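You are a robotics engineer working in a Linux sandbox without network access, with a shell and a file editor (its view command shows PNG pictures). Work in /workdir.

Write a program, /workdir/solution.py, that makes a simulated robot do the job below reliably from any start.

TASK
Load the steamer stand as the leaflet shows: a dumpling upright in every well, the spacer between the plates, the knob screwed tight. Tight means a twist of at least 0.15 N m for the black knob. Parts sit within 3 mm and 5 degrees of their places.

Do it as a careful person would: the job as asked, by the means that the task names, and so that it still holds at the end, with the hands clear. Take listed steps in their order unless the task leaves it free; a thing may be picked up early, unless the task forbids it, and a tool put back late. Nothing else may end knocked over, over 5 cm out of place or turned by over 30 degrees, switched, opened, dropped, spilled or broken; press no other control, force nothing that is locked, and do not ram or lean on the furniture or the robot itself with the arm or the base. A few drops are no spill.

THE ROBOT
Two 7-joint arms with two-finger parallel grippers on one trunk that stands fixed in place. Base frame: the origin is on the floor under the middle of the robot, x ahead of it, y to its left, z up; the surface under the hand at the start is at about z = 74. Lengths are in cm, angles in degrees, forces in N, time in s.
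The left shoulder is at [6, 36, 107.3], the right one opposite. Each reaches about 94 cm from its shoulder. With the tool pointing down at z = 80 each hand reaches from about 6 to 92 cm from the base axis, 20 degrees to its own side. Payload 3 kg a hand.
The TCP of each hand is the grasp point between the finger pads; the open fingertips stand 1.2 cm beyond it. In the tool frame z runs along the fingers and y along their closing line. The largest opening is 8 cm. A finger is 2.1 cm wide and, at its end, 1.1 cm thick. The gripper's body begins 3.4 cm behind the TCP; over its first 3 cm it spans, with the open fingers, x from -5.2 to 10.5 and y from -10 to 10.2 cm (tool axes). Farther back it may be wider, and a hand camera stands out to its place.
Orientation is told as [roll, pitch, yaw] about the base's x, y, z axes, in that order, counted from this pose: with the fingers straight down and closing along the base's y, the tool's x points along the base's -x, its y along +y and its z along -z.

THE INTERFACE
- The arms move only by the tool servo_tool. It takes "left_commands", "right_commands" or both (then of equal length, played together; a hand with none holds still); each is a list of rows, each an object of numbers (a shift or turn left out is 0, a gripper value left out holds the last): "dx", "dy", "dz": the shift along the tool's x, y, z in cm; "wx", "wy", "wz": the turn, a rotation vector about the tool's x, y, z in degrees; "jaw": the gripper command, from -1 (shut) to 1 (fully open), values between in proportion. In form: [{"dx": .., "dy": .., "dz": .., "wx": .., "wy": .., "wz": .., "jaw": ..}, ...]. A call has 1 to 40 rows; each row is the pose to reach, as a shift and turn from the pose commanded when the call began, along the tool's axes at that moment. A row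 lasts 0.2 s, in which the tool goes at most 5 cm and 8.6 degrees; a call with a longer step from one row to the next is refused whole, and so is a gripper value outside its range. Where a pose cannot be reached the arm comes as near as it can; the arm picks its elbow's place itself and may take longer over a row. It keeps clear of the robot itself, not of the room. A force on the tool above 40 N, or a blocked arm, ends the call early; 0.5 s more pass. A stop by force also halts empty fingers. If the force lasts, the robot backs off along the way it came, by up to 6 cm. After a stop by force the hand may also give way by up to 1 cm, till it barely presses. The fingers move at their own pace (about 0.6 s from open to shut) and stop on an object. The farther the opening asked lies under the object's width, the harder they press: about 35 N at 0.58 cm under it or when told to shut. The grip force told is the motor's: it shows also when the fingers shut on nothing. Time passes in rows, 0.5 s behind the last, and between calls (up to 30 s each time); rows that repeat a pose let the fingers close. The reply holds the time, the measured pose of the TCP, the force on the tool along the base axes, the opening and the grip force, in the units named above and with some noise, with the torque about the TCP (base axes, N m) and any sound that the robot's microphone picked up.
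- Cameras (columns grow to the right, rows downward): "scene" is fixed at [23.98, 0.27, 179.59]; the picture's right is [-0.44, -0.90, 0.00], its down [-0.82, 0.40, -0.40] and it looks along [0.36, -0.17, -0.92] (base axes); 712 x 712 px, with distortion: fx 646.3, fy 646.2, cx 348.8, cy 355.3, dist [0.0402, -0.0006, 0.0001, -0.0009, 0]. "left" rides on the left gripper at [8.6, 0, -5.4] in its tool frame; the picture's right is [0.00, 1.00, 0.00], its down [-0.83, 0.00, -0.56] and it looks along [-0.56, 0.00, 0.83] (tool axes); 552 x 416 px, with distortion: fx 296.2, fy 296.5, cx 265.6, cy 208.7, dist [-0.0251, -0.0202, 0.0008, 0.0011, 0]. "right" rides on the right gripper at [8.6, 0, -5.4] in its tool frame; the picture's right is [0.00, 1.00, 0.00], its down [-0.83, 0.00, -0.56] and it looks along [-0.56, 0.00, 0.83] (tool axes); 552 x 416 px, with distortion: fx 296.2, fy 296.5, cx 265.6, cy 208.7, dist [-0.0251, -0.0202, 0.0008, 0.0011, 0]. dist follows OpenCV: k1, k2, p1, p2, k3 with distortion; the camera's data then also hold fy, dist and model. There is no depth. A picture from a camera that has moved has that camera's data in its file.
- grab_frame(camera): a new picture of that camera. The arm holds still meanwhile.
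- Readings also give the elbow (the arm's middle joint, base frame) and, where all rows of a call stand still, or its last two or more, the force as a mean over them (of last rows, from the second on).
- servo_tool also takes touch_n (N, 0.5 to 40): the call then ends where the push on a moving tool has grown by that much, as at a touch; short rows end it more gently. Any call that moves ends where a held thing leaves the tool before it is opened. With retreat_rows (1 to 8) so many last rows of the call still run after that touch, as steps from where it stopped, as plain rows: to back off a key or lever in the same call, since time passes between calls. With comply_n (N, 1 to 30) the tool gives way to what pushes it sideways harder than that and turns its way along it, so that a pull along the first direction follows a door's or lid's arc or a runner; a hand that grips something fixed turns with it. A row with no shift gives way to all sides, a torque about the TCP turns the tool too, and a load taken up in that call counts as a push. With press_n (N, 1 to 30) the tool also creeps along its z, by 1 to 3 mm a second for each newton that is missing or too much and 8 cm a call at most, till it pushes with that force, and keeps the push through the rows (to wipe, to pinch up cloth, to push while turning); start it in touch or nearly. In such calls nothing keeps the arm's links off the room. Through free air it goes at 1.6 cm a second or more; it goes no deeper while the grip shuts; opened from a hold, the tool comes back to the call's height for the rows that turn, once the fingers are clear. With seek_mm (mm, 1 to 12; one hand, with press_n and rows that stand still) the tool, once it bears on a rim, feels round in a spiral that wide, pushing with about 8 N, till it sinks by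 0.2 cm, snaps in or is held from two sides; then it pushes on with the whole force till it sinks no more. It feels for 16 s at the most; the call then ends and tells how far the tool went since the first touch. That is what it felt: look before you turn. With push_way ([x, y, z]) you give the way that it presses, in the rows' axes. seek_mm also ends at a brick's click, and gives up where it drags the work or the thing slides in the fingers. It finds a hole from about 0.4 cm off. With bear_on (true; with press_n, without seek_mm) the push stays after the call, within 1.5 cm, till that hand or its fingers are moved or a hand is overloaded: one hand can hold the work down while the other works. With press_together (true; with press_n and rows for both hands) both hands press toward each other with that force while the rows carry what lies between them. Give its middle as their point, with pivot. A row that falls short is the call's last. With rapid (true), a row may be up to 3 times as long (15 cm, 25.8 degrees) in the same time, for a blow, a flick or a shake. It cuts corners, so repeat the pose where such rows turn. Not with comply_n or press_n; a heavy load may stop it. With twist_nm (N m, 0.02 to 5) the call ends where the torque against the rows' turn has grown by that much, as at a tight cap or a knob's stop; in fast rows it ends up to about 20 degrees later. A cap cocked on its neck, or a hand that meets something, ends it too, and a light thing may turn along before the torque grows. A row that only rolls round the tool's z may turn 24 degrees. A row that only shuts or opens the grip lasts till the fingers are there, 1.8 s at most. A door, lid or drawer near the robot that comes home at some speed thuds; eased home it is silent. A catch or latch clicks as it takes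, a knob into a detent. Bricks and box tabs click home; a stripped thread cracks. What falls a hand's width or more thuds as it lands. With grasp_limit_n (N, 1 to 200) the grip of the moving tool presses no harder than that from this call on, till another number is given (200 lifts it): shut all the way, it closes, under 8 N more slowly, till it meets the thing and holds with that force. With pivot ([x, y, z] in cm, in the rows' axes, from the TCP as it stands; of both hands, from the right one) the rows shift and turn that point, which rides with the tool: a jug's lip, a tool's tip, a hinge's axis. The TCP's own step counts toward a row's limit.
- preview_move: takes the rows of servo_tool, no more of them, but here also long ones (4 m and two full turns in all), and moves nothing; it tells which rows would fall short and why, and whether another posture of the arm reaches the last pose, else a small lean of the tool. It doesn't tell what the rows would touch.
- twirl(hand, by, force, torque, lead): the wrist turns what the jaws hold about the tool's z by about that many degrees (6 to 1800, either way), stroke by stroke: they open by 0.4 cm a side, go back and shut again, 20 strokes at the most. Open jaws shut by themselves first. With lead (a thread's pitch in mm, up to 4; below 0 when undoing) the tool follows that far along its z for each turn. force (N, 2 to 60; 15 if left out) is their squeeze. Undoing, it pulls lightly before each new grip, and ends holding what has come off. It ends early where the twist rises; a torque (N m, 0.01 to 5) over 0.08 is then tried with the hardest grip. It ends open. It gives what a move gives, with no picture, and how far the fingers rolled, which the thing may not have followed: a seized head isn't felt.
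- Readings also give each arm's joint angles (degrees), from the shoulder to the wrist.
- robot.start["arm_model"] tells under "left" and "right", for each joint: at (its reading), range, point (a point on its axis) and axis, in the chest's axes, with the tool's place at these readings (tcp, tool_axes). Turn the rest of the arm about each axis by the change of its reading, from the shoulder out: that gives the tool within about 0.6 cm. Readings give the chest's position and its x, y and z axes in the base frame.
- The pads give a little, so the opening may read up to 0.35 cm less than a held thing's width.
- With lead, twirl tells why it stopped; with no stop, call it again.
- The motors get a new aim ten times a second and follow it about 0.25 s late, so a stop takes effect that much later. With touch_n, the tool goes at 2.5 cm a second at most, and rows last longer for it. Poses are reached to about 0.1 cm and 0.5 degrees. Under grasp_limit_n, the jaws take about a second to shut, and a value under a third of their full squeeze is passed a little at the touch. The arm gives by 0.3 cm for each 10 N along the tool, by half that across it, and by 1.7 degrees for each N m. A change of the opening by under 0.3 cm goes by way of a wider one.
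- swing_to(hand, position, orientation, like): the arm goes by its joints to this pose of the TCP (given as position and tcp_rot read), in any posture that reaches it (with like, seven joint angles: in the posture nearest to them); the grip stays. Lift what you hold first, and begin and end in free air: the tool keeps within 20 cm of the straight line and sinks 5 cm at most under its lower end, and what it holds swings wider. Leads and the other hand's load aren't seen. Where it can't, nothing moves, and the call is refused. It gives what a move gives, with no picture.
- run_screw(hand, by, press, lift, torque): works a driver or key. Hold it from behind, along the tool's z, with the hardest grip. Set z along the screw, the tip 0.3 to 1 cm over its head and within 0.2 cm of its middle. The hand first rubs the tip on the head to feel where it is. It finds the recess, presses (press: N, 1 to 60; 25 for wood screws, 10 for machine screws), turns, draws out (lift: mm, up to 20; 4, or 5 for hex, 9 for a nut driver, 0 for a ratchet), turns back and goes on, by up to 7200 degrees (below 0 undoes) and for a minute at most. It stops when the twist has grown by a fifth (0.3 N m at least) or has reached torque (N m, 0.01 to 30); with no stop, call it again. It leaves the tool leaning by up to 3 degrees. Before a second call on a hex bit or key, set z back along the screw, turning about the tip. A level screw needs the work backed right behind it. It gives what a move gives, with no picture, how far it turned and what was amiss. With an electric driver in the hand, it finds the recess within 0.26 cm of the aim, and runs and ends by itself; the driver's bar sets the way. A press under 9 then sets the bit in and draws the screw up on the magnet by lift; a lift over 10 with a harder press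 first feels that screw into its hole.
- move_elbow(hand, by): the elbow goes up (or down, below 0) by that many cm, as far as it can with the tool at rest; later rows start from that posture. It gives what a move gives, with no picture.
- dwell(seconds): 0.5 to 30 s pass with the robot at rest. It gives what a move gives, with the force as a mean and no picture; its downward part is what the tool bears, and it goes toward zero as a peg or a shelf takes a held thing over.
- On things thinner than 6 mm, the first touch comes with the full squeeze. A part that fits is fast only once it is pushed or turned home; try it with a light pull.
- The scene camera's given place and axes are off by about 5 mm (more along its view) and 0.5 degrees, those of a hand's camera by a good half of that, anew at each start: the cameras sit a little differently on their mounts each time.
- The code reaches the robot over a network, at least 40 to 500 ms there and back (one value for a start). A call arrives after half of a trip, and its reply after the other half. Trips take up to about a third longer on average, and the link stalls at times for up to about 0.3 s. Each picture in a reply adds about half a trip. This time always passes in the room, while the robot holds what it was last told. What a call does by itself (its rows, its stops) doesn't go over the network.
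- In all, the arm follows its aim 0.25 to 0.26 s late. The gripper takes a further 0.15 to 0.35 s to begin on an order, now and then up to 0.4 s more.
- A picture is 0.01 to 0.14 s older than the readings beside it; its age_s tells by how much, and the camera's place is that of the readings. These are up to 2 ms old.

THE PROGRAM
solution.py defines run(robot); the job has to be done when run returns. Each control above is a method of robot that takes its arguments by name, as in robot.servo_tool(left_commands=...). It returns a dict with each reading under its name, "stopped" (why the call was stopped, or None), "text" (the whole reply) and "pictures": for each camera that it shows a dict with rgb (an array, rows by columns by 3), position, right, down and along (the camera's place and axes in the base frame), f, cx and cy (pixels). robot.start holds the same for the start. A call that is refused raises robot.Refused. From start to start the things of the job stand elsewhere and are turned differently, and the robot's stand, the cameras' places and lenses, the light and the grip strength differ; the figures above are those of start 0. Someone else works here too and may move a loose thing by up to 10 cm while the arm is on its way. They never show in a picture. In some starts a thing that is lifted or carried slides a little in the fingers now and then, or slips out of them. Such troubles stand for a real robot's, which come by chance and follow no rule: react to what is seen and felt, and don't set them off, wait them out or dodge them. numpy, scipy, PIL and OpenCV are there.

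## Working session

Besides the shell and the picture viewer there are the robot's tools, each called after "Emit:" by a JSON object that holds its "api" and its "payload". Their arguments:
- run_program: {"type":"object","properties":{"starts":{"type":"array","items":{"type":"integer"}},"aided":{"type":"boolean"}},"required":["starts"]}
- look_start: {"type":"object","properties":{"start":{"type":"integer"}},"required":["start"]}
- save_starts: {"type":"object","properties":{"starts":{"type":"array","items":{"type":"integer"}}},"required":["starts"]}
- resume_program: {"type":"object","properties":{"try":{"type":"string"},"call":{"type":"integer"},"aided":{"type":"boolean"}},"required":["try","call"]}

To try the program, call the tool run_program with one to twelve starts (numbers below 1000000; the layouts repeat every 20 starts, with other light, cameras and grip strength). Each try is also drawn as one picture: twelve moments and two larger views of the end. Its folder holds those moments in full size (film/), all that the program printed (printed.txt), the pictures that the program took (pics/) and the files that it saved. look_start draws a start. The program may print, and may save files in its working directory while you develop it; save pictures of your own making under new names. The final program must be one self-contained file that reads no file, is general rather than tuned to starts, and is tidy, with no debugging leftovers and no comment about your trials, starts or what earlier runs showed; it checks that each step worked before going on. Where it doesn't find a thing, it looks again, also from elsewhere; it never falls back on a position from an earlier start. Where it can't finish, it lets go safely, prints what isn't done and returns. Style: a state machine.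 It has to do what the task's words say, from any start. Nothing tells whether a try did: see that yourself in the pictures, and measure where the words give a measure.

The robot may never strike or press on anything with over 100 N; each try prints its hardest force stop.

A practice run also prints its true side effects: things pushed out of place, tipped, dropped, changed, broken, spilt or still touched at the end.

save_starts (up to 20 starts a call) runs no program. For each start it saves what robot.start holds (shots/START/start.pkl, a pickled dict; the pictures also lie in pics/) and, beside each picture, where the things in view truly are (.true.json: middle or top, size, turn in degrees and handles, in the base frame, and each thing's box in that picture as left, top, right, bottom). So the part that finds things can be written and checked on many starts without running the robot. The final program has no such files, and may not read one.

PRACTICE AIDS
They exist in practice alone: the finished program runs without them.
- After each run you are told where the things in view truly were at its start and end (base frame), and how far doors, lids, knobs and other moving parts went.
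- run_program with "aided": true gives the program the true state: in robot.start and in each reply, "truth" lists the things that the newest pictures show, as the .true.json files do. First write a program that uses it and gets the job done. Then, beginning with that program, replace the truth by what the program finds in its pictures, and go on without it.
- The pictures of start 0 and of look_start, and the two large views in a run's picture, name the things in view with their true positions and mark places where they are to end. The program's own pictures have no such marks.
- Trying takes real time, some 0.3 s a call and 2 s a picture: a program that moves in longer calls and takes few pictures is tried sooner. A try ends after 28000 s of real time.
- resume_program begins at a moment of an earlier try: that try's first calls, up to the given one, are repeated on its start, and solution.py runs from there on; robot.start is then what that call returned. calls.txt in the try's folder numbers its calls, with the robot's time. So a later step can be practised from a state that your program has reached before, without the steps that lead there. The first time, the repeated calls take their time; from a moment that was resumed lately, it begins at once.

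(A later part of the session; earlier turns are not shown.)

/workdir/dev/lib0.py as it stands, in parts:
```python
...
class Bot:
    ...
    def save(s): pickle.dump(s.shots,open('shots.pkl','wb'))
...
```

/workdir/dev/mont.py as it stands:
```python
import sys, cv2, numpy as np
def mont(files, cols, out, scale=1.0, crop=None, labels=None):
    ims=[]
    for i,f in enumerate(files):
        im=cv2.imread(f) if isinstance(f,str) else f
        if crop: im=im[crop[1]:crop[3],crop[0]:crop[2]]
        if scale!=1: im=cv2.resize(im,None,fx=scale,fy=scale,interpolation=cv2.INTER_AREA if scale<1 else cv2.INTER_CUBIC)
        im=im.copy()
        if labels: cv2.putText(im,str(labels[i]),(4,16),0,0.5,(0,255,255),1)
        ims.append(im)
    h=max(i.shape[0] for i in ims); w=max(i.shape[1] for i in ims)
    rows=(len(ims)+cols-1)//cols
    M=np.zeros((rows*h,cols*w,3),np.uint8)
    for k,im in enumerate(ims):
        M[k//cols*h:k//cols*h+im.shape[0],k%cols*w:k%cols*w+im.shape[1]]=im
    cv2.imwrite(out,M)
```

Emit:
{"api": "run_program", "payload": {"starts": [3], "aided": true}}

```text
start 3: the program ran to its end; ended at 185 s after 94 calls; force stops 0; side effects: none; picture: runs/005_start3/film.png
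truly, at the start (base frame, cm): steamer stand middle [56.0, -3.0, 81.4], turned -90.0 degrees; steamer plate middle [69.5, 14.0, 76.8], turned -90.0 degrees; rice dumpling middle [50.0, -19.0, 76.9], turned -90.0 degrees; rice dumpling middle [50.0, -28.5, 76.9], turned -53.0 degrees; rice dumpling middle [50.0, -38.0, 76.9], turned -16.0 degrees; steamer plate middle [53.0, 24.0, 76.8], turned -90.0 degrees; rice dumpling middle [60.0, -19.0, 76.9], turned -90.0 degrees; rice dumpling middle [60.0, -28.5, 76.9], turned -53.0 degrees; rice dumpling middle [60.0, -38.0, 76.9], turned -16.0 degrees; brass spacer middle [72.0, -19.0, 76.1], turned -90.0 degrees; black knob middle [72.0, 32.0, 76.4], turned -90.0 degrees; brown board middle [61.0, -3.0, 74.5], turned -90.0 degrees
truly, at the end (base frame, cm): steamer stand middle [56.0, -3.0, 81.4], turned -90.0 degrees; steamer plate middle [69.5, 14.0, 76.8], turned -90.0 degrees; rice dumpling middle [50.0, -19.0, 76.9], turned -90.0 degrees; rice dumpling middle [50.0, -28.5, 76.9], turned -53.0 degrees; rice dumpling middle [50.0, -38.0, 76.9], turned -16.0 degrees; steamer plate middle [53.1, 24.0, 76.8], turned -90.0 degrees; rice dumpling middle [60.0, -19.0, 76.9], turned -90.0 degrees; rice dumpling middle [60.0, -28.5, 76.9], turned -53.0 degrees; rice dumpling middle [60.0, -38.0, 76.9], turned -16.0 degrees; brass spacer middle [72.0, -19.0, 76.1], turned -90.0 degrees; black knob middle [72.0, 32.0, 76.4], turned -90.0 degrees; brown board middle [61.0, -3.0, 74.5], turned -90.0 degrees; orange t-shirt middle [53.9, 56.2, 77.8]; blue plastic basin middle [64.5, 55.7, 76.5], turned -90.0 degrees
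, -18.4, 145.5, -13.6, -9.9, 23.3]
go right [ 60.03 -28.85  84.36] -> [ 60.06 -28.8   84.3 ] ang err 0.14 None t 141.7 F [0.5, -1.1, 0.2] op 7.98 [] [-33.4, 27.7, 39.6, 126.9, -31.1, 35.0, -60.8]
go right [ 60.35 -28.53  84.36] -> [ 60.39 -28.53  84.36] ang err 0.30 None t 145.9 F [0.3, -0.3, 0.8] op 7.98 [] [-44.8, 34.9, 51.8, 124.6, -43.9, 40.9, -132.7]
go right [ 60 -25  95] -> [ 59.92 -25.05  95.06] ang err 0.36 None t 150.0 F [0.4, 0.4, -0.4] op 7.98 [] [-40.2, 15.1, 52.6, 125.5, -16.5, 46.0, -67.0]
go right [ 60 -25  95] -> [ 59.96 -24.99  94.97] ang err 0.46 None t 153.8 F [-0.1, 0.2, -0.6] op 7.98 [] [-25.9, 12.2, 37.9, 125.2, -10.1, 45.9, 18.7]
go right [ 72.78 -19.03  84.  ] -> [ 72.82 -19.06  84.07] ang err 0.25 None t 156.1 F [-0.7, -0.7, -0.3] op 7.98 [] [-9.5, 45.4, 28.4, 92.3, -26.7, 49.3, 29.4]
go right [ 75.48 -19.03  85.48] -> [ 75.   -19.02  85.3 ] ang err 4.11 None t 158.7 F [0.0, -0.2, 1.2] op 7.98 [] [5.2, 75.6, 24.5, 28.4, -16.7, 103.3, 16.6]
go right [ 70.08 -19.03  84.  ] -> [ 70.02 -19.07  83.97] ang err 0.20 None t 162.2 F [0.0, -0.7, -0.4] op 7.98 [] [7.9, 33.8, 3.6, 115.1, -43.9, 9.0, 52.5]
go right [ 55 -25  95] -> [ 55.11 -24.88  95.07] ang err 0.22 None t 165.0 F [-0.8, -0.3, 0.1] op 7.98 [] [-16.5, 2.7, 29.3, 135.2, -2.3, 42.5, 14.6]
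go right [ 50.  -28.5 100. ] -> [ 49.88 -28.53 100.07] ang err 0.21 None t 167.6 F [-0.2, 0.2, -0.6] op 7.98 [] [-24.8, -18.5, 37.9, 169.4, 0.1, -18.2, 16.1]
go right [ 48.  -28.5  85. ] -> [ 49.15 -28.59  94.02] ang err 0.35 None t 169.8 F [0.2, -0.8, -0.2] op 7.98 [] [-73.8, -13.5, 88.3, 170.0, 1.3, -32.6, 18.5]
go right [ 50.  -28.5 100. ] -> [ 49.95 -28.49 100.05] ang err 0.40 None t 172.2 F [-0.7, -1.6, -0.9] op 7.98 [] [-36.1, -20.9, 43.3, 168.6, -19.8, -19.4, 32.9]
go right [ 50 -35 100] -> [ 50.09 -34.91 100.01] ang err 0.14 None t 174.8 F [0.2, -0.7, -0.4] op 7.98 [] [19.6, -13.4, -18.1, 144.1, -5.6, 48.9, 5.7]
go left [ 50   8 100] -> [49.98  8.04 99.92] ang err 0.21 None t 177.4 F [-0.2, 0.0, 1.5] op 8.0 [] [-44.8, -30.5, 80.5, 152.3, -14.0, -2.4, 58.3]
go left [50  5 86] -> [50.15  5.02 86.09] ang err 0.15 None t 179.5 F [-0.2, 0.0, 0.2] op 8.0 [] [-73.4, -46.9, 115.8, 146.4, -8.5, -17.3, 70.2]
go left [50 24 86] -> [50.02 16.32 86.13] ang err 0.20 None t 182.3 F [0.0, -1.6, 0.4] op 8.0 [] [-87.3, -38.6, 121.8, 157.8, 2.2, -32.8, 48.4]
go left [ 50  24 100] -> [49.81 23.97 99.84] ang err 0.22 None t 185.0 F [-0.4, -0.9, -0.6] op 8.0 [] [-34.3, -22.0, 53.7, 167.3, -3.2, -16.2, 27.5]
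```

```bash
cd /workdir/runs/005_start3; grep PROBE printed.txt; cd /workdir/dev; python3 -c "
from mont import *
import pickle
S=pickle.load(open('../runs/005_start3/shots.pkl','rb'))
ims=[cv2.cvtColor(r['pictures'][c]['rgb'],cv2.COLOR_RGB2BGR) for n,c,r in S]
lab=['%d %s'%(i,s[0]) for i,s in enumerate(S)]
mont(ims[:16],4,'a.png',0.85,labels=lab[:16]); mont(ims[16:],4,'b.png',0.85,labels=lab[16:])
"
```

```text
PROBE hubtop [53.   24.   79.78] surface 78.58 True
PROBE disc [47.46 24.03 77.48] surface 76.28 True
PROBE well [57.64 24.   76.58] surface 75.38 True
PROBE board [49.87 12.06 76.2 ] surface 75.0 True
```

View /workdir/dev/a.png

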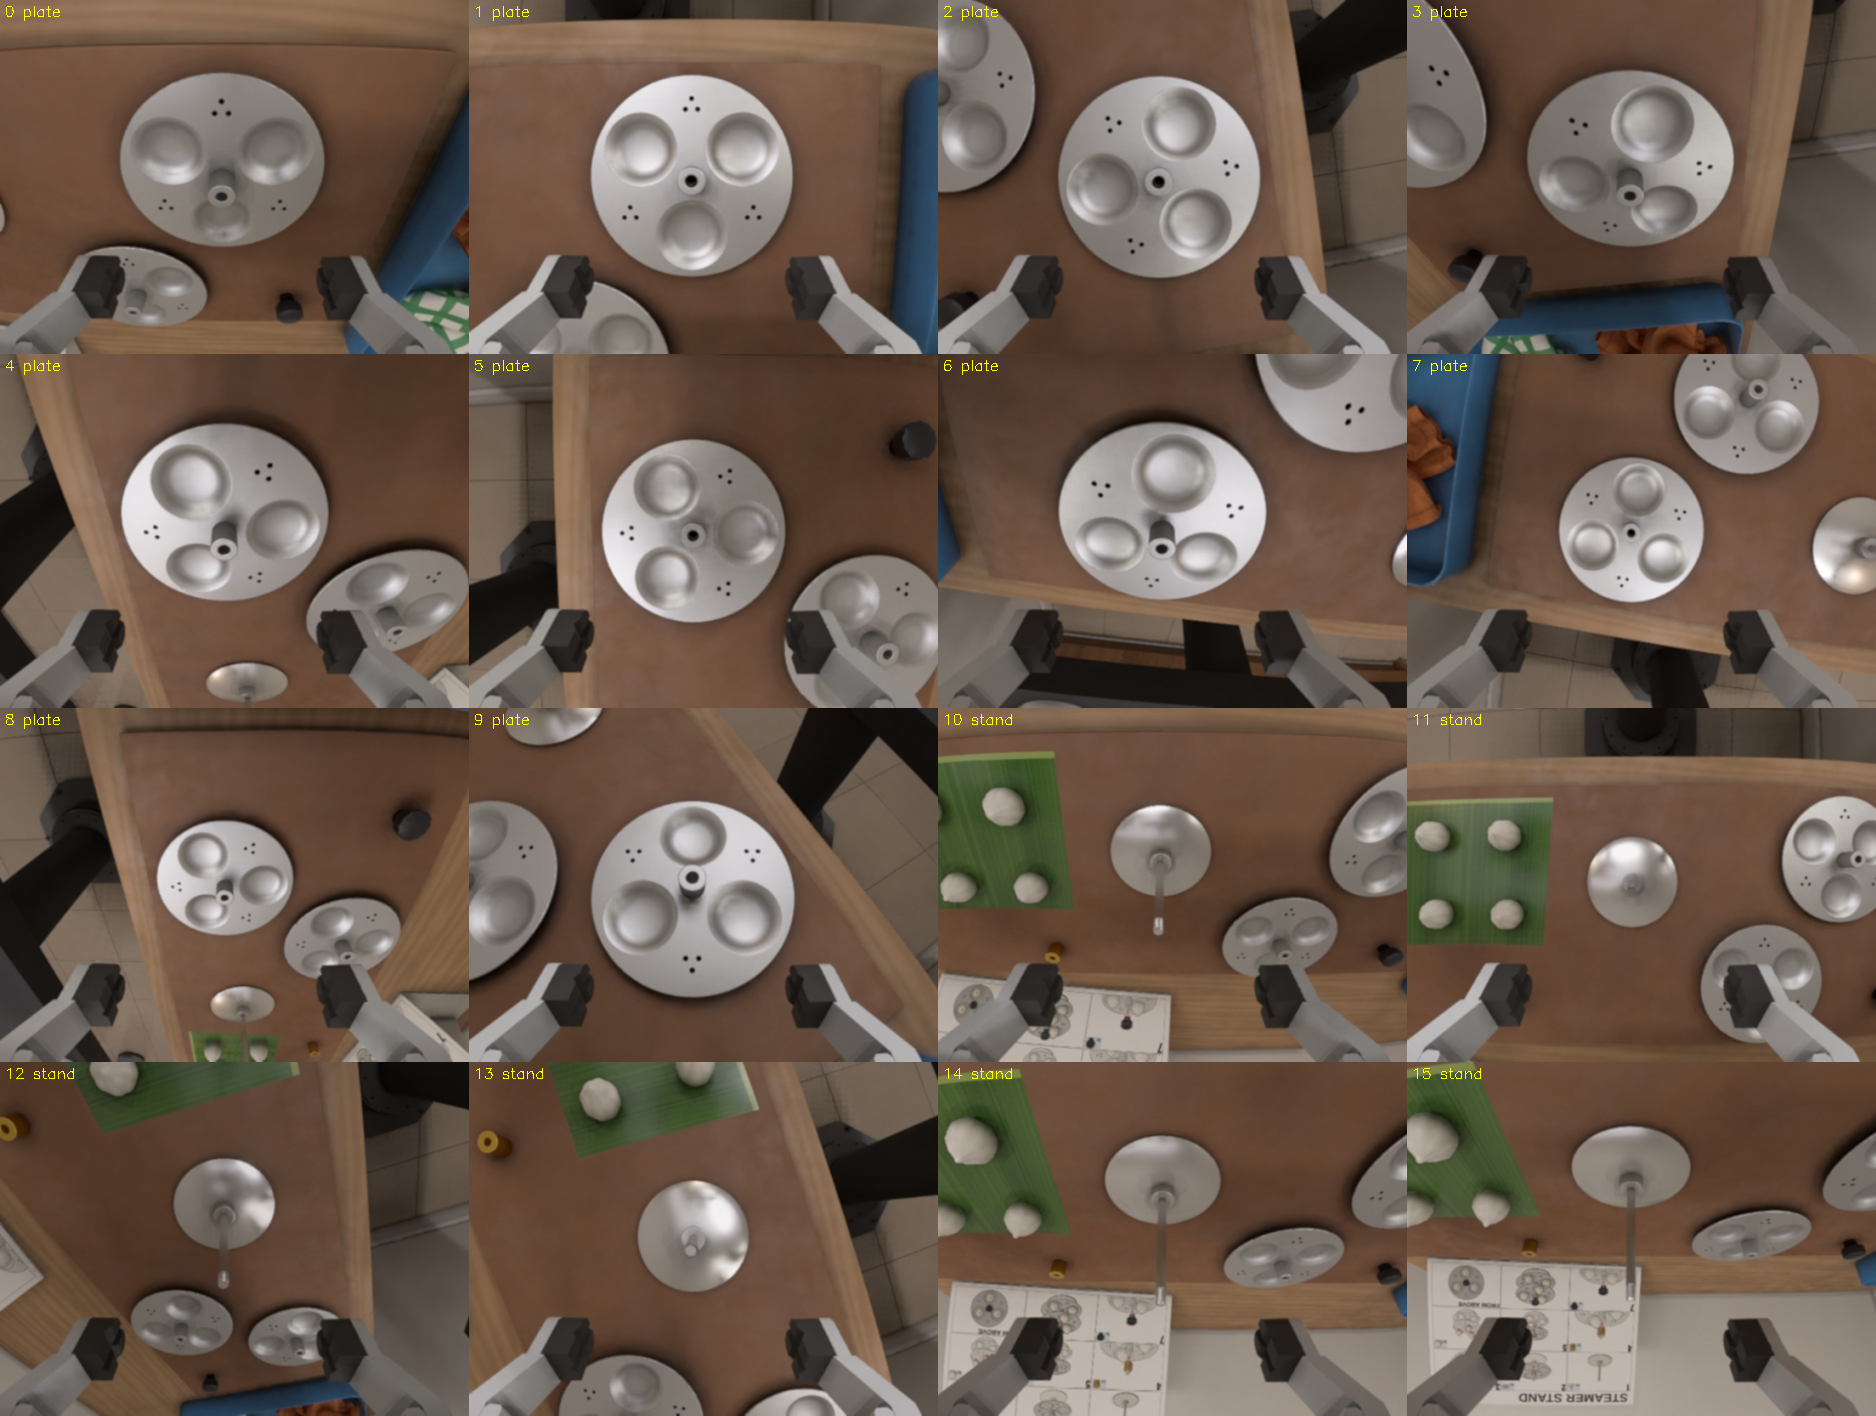

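View /workdir/dev/b.png

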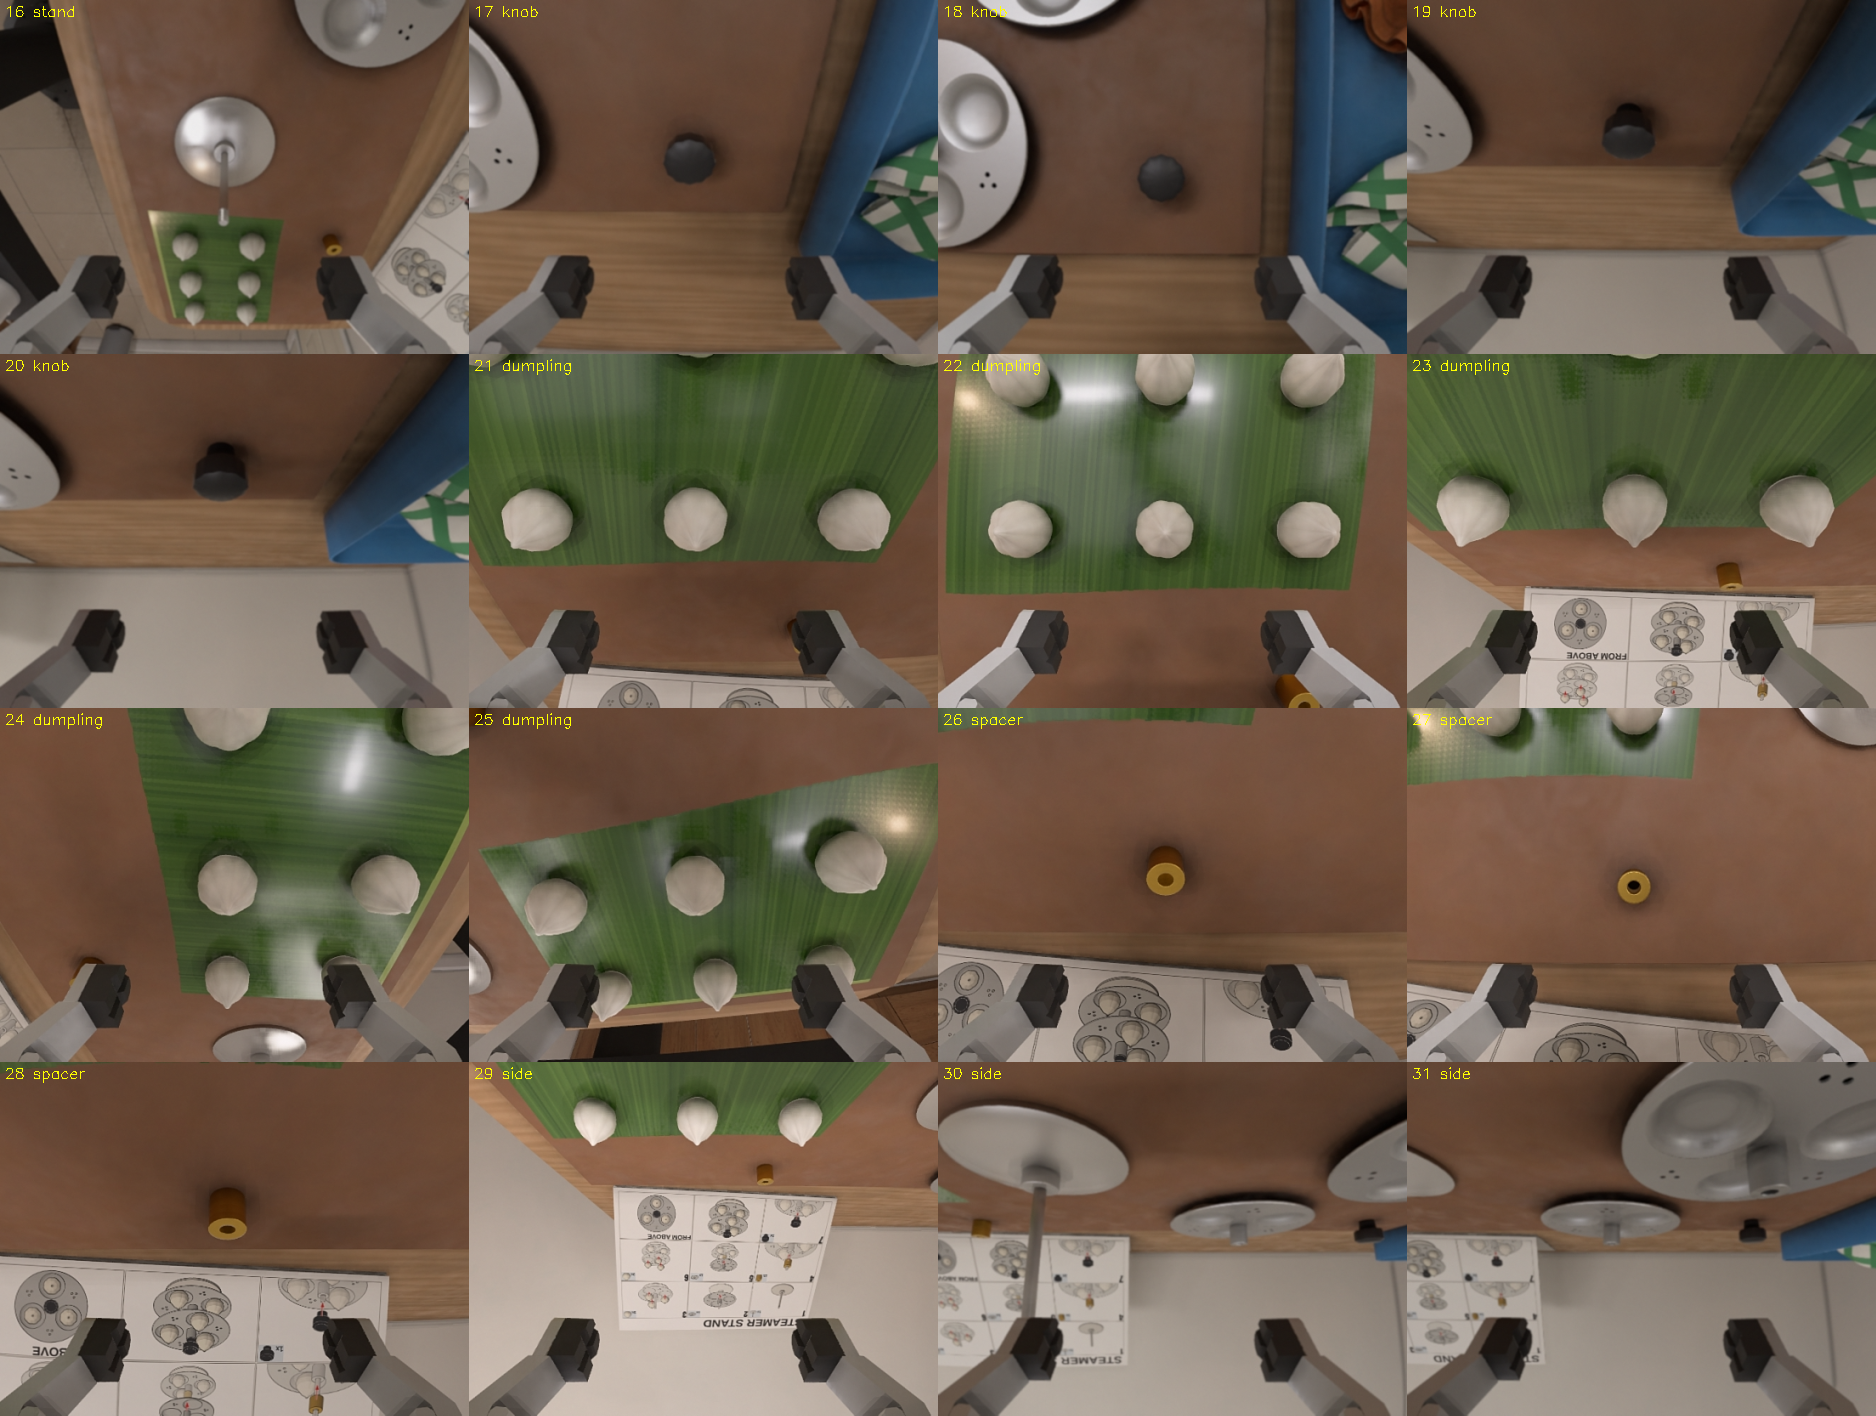

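```bash
cd /workdir/dev; cat > geo.py <<'E'
import numpy as np, cv2, pickle
from scipy.spatial.transform import Rotation as Rot
from scipy.optimize import least_squares
from scipy import ndimage as ndi
def cam(p,corr=np.zeros(6)):
    R=np.c_[p['right'],p['down'],p['along']]; u,_,vt=np.linalg.svd(R); R=u@vt
    return p['position']+R@corr[:3], R@Rot.from_rotvec(corr[3:]).as_matrix()
def proj(p,X,corr=np.zeros(6)):
    c,R=cam(p,corr); q=(np.atleast_2d(X)-c)@R; x,y=q[:,0]/q[:,2],q[:,1]/q[:,2]
    k1,k2,p1,p2,_=p['dist']; r2=x*x+y*y; g=1+k1*r2+k2*r2*r2
    return np.c_[(x*g+2*p1*x*y+p2*(r2+2*x*x))*p['f']+p['cx'],(y*g+p1*(r2+2*y*y)+2*p2*x*y)*p['fy']+p['cy']]
def ortho(p,c,z,half=9,res=0.025,corr=np.zeros(6)):
    a=np.arange(-half,half,res); X,Y=np.meshgrid(a,a)
    uv=proj(p,np.c_[X.ravel()+c[0],Y.ravel()+c[1],np.full(X.size,z)],corr).astype(np.float32)
    return cv2.remap(p['rgb'],uv[:,0].reshape(X.shape),uv[:,1].reshape(X.shape),cv2.INTER_CUBIC)
E
cat > ba0.py <<'E'
from geo import *
S=pickle.load(open('../runs/005_start3/shots.pkl','rb'))
P=[r['pictures'][c] for n,c,r in S][:10]
def holes(g):
    out=[]
    for k in range(3):
        a=np.radians(60+120*k); e=np.array([np.cos(a),np.sin(a)]); n=np.array([-e[1],e[0]])
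        out+=[g[0]*e,g[1]*e+g[2]*n,g[1]*e-g[2]*n]
    return np.array(out)
def model(x):
    h=holes(x[10:13]); a=x[9]; R=np.array([[np.cos(a),-np.sin(a)],[np.sin(a),np.cos(a)]])
    return np.c_[h@R.T+x[6:8],np.full(9,x[8])]
x=np.r_[np.zeros(6),53.05,24,76.3,0,6.2,5.3,0.5]
obs=[]
for p in P:
    g=cv2.cvtColor(p['rgb'],cv2.COLOR_RGB2GRAY).astype(np.float32)
    bh=cv2.morphologyEx(g,cv2.MORPH_BLACKHAT,cv2.getStructuringElement(cv2.MORPH_ELLIPSE,(11,11)))
    rel=bh/(g+bh+5)
    lab,n=ndi.label(rel>0.3)
    cs=[]
    for i,sl in enumerate(ndi.find_objects(lab)):
        m=lab==i+1
        if 3<m.sum()<90:
            m=ndi.binary_dilation(m); w=np.clip(rel-0.1,0,1)*m; yy,xx=np.nonzero(m); cs.append([(xx*w[m]).sum()/w.sum(),(yy*w[m]).sum()/w.sum()])
    cs=np.array(cs); uv=proj(p,model(x))
    best=min(((np.minimum(np.linalg.norm((uv+[a,b])[:,None]-cs,axis=2).min(1),4).sum(),a,b) for a in range(-12,13) for b in range(-12,13)))
    d=np.linalg.norm((uv+best[1:])[:,None]-cs,axis=2); ok=d.min(1)<4
    print(best,ok.sum()); obs.append((np.nonzero(ok)[0],cs[d.argmin(1)][ok]))
def res(x): return np.concatenate([(proj(p,model(x),x[:6])[i]-o).ravel() for p,(i,o) in zip(P,obs)])
r=least_squares(res,x,loss='soft_l1',f_scale=0.3); x=r.x
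print(x.round(3),np.degrees(x[[3,4,5,9]]),r.fun.std())
print(np.sqrt(np.diag(np.linalg.inv(r.jac.T@r.jac)))*r.fun.std())
for p,(i,o) in zip(P,obs): e=proj(p,model(x),x[:6])[i]-o; print(e.mean(0).round(2),e.std(0).round(2))
np.save('corr3_left.npy',x[:6])
from mont import mont
ims=[]
for k,z in ((1,76.3),(9,76.3),(1,78.6),(0,78.6)):
    half=9 if z<77 else 2.25
    im=ortho(P[k],x[6:8],z,half,half/360,x[:6])[:,:,::-1].copy()
    s=360/half
    for rr in ((8,) if z<77 else (0.45,0.95)): cv2.circle(im,(360,360),int(rr*s),(0,255,0),1)
    if z<77:
        for q in range(3): a=np.radians(120*q); cv2.circle(im,(int(360+4.6*s*np.cos(a)),int(360+4.6*s*np.sin(a))),int(2.8*s),(0,255,0),1)
    ims.append(im)
mont(ims,2,'a.png')
E
python3 ba0.py
```

```text
(np.float64(16.298522454543328), -4, 2) 9
(np.float64(18.789956054581495), -4, 3) 9
(np.float64(18.215564603601802), -4, 2) 9
(np.float64(18.240955019671897), -4, 2) 9
(np.float64(16.500554035605056), -3, 2) 9
(np.float64(16.01322479437041), -2, 2) 9
(np.float64(18.07507281505535), -2, 3) 9
(np.float64(13.241200341114642), -2, 1) 9
(np.float64(9.935329736610363), -1, 2) 9
(np.float64(20.825382521012035), -3, 2) 9
[ 2.9100e-01 -1.1400e-01  1.6400e-01  2.0000e-03 -4.0000e-03 -1.0000e-03
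  5.3074e+01  2.3980e+01  7.6304e+01 -1.0000e-03  6.2450e+00  5.4200e+00
  4.7600e-01] [ 0.1177018  -0.22235861 -0.04115402 -0.05386177] 0.18784042770466178
[0.01214885 0.01350796 0.05746616 0.00058836 0.00054005 0.00230178
 0.0019733  0.00209367 0.00559157 0.00230742 0.01730696 0.01488661
 0.00252686]
[-0.08  0.11] [0.07 0.05]
[0.2  0.11] [0.04 0.03]
[ 0.15 -0.09] [0.06 0.1 ]
[ 0.35 -0.08] [0.07 0.09]
[-0.01  0.29] [0.04 0.07]
[-0.03  0.03] [0.06 0.1 ]
[-0.34 -0.27] [0.08 0.1 ]
[-0.03  0.07] [0.05 0.08]
[ 0.02 -0.14] [0.04 0.07]
[-0.25 -0.05] [0.09 0.11]
```

View /workdir/dev/a.png

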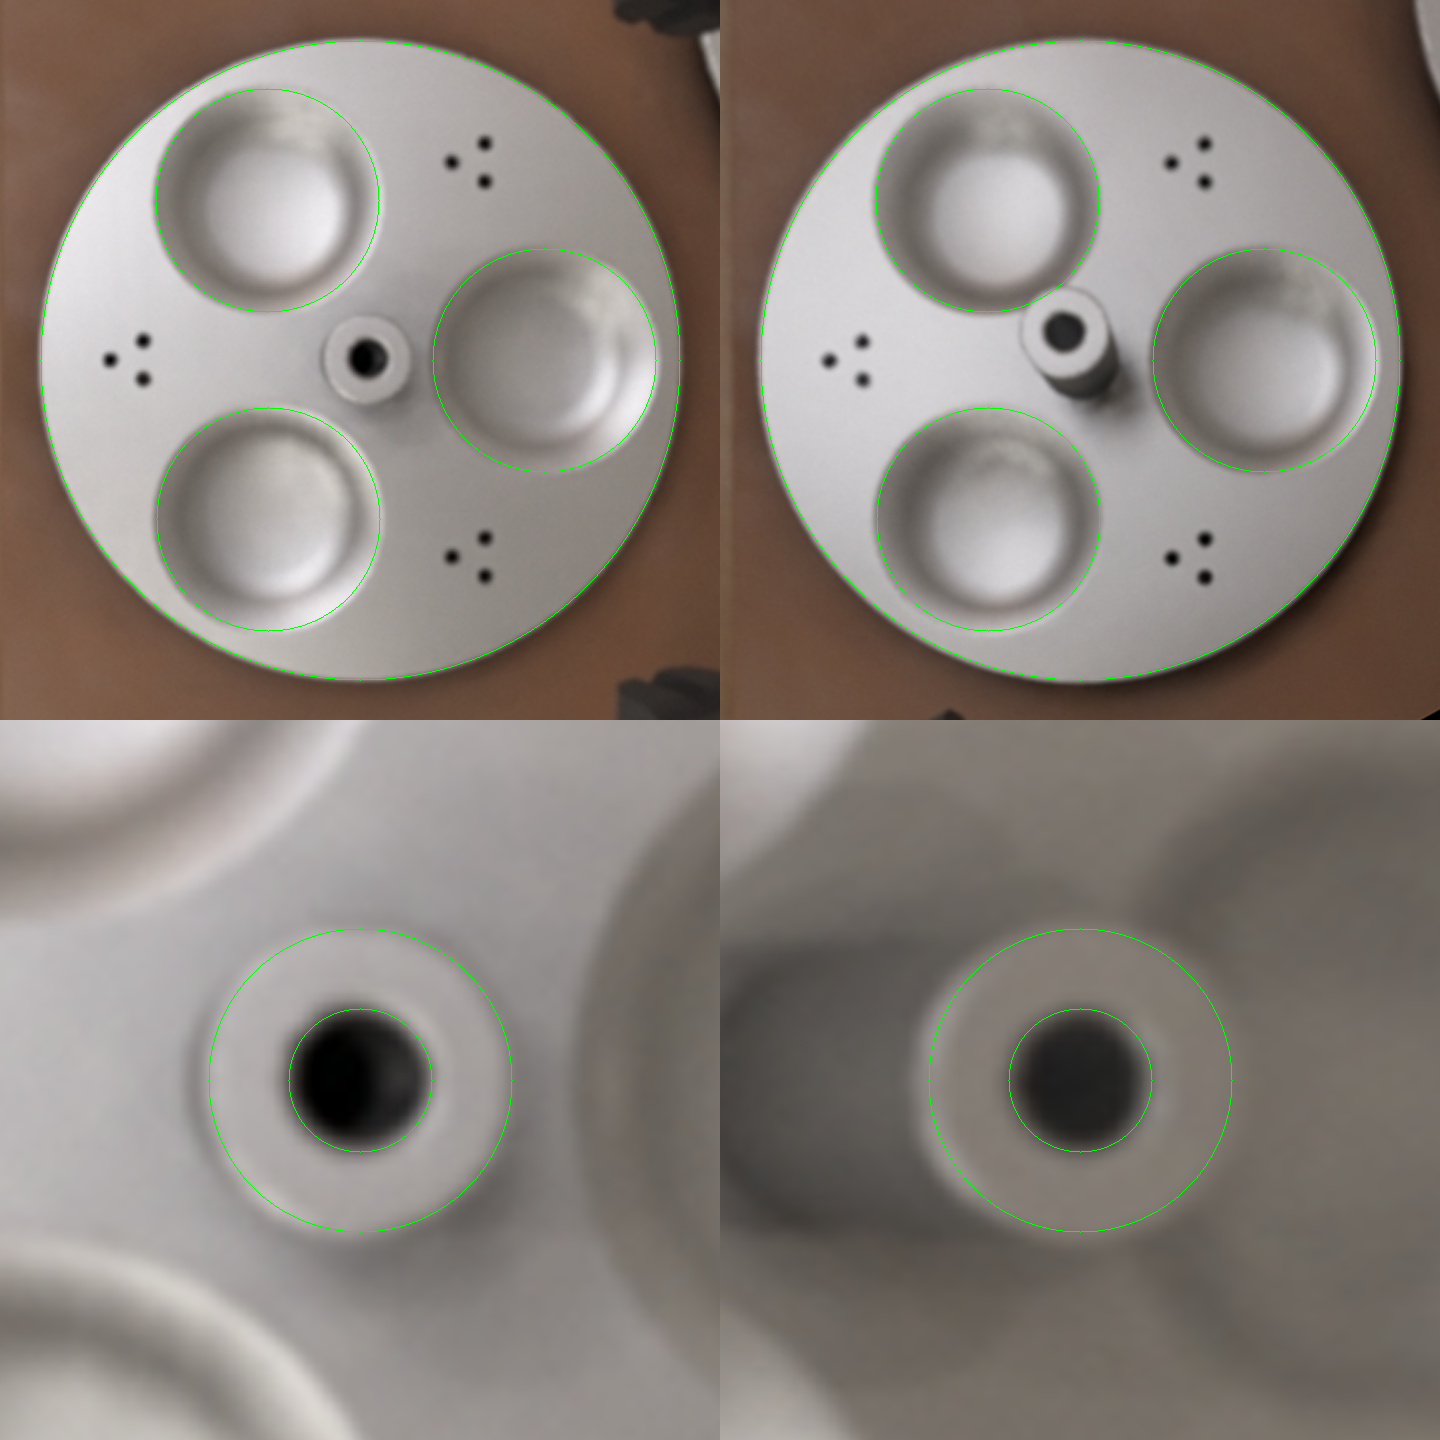

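```bash
cd /workdir/dev; cat > prof.py <<'E'
from geo import *
from mont import mont
S=pickle.load(open('../runs/005_start3/shots.pkl','rb'))
P=[r['pictures'][c] for n,c,r in S]
cl=np.load('corr3_left.npy')
def vert(p,c,z0,z1,half,res,corr,grid=0.5):
    # picture on the vertical plane through the axis, facing the camera
    cp,_=cam(p,corr); d=np.array(c)-cp[:2]; d/=np.linalg.norm(d); n=np.array([d[1],-d[0]])
    a=np.arange(-half,half,res); z=np.arange(z1,z0,-res); A,Z=np.meshgrid(a,z)
    uv=proj(p,np.c_[c[0]+A.ravel()*n[0],c[1]+A.ravel()*n[1],Z.ravel()],corr).astype(np.float32)
    im=cv2.remap(p['rgb'],uv[:,0].reshape(A.shape),uv[:,1].reshape(A.shape),cv2.INTER_CUBIC)[:,:,::-1].copy()
    im=cv2.convertScaleAbs(im,alpha=1.5)
    for zz in np.arange(np.ceil(z0),z1,grid):
        y=int((z1-zz)/res); cv2.line(im,(0,y),(12,y),(0,255,0),1); cv2.putText(im,'%.1f'%zz,(14,y+4),0,0.4,(0,255,0),1)
        for aa in np.arange(-np.floor(half),half,grid): cv2.circle(im,(int((aa+half)/res),y),1,(0,255,0),-1)
    return im
ims=[vert(P[15],(56,-3),85,89,2.2,0.01,cl),vert(P[10],(56,-3),85,89,2.2,0.01,cl),vert(P[30],(56,-3),74.5,78.5,2.2,0.01,cl),vert(P[15],(56,-3),74.5,78.5,2.2,0.01,cl),
vert(P[20],(72,32),74.3,79,2.2,0.01,cl),vert(P[31],(72,32),74.3,79,2.2,0.01,cl),vert(P[31],(69.5,14),74.3,79,2.2,0.01,cl),vert(P[30],(69.5,14),74.3,79,2.2,0.01,cl),
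vert(P[29],(60,-28.5),74.5,79.5,2.2,0.01,np.zeros(6)),vert(P[23],(60,-28.5),74.5,79.5,2.2,0.01,np.zeros(6)),vert(P[15],(60,-19),74.5,79.5,2.2,0.01,cl),ortho(P[22],(60,-28.5),76.5,2.2,0.01)[:,:,::-1]]
mont(ims,4,'a.png')
E
python3 prof.py
```

```text
(no output)
```

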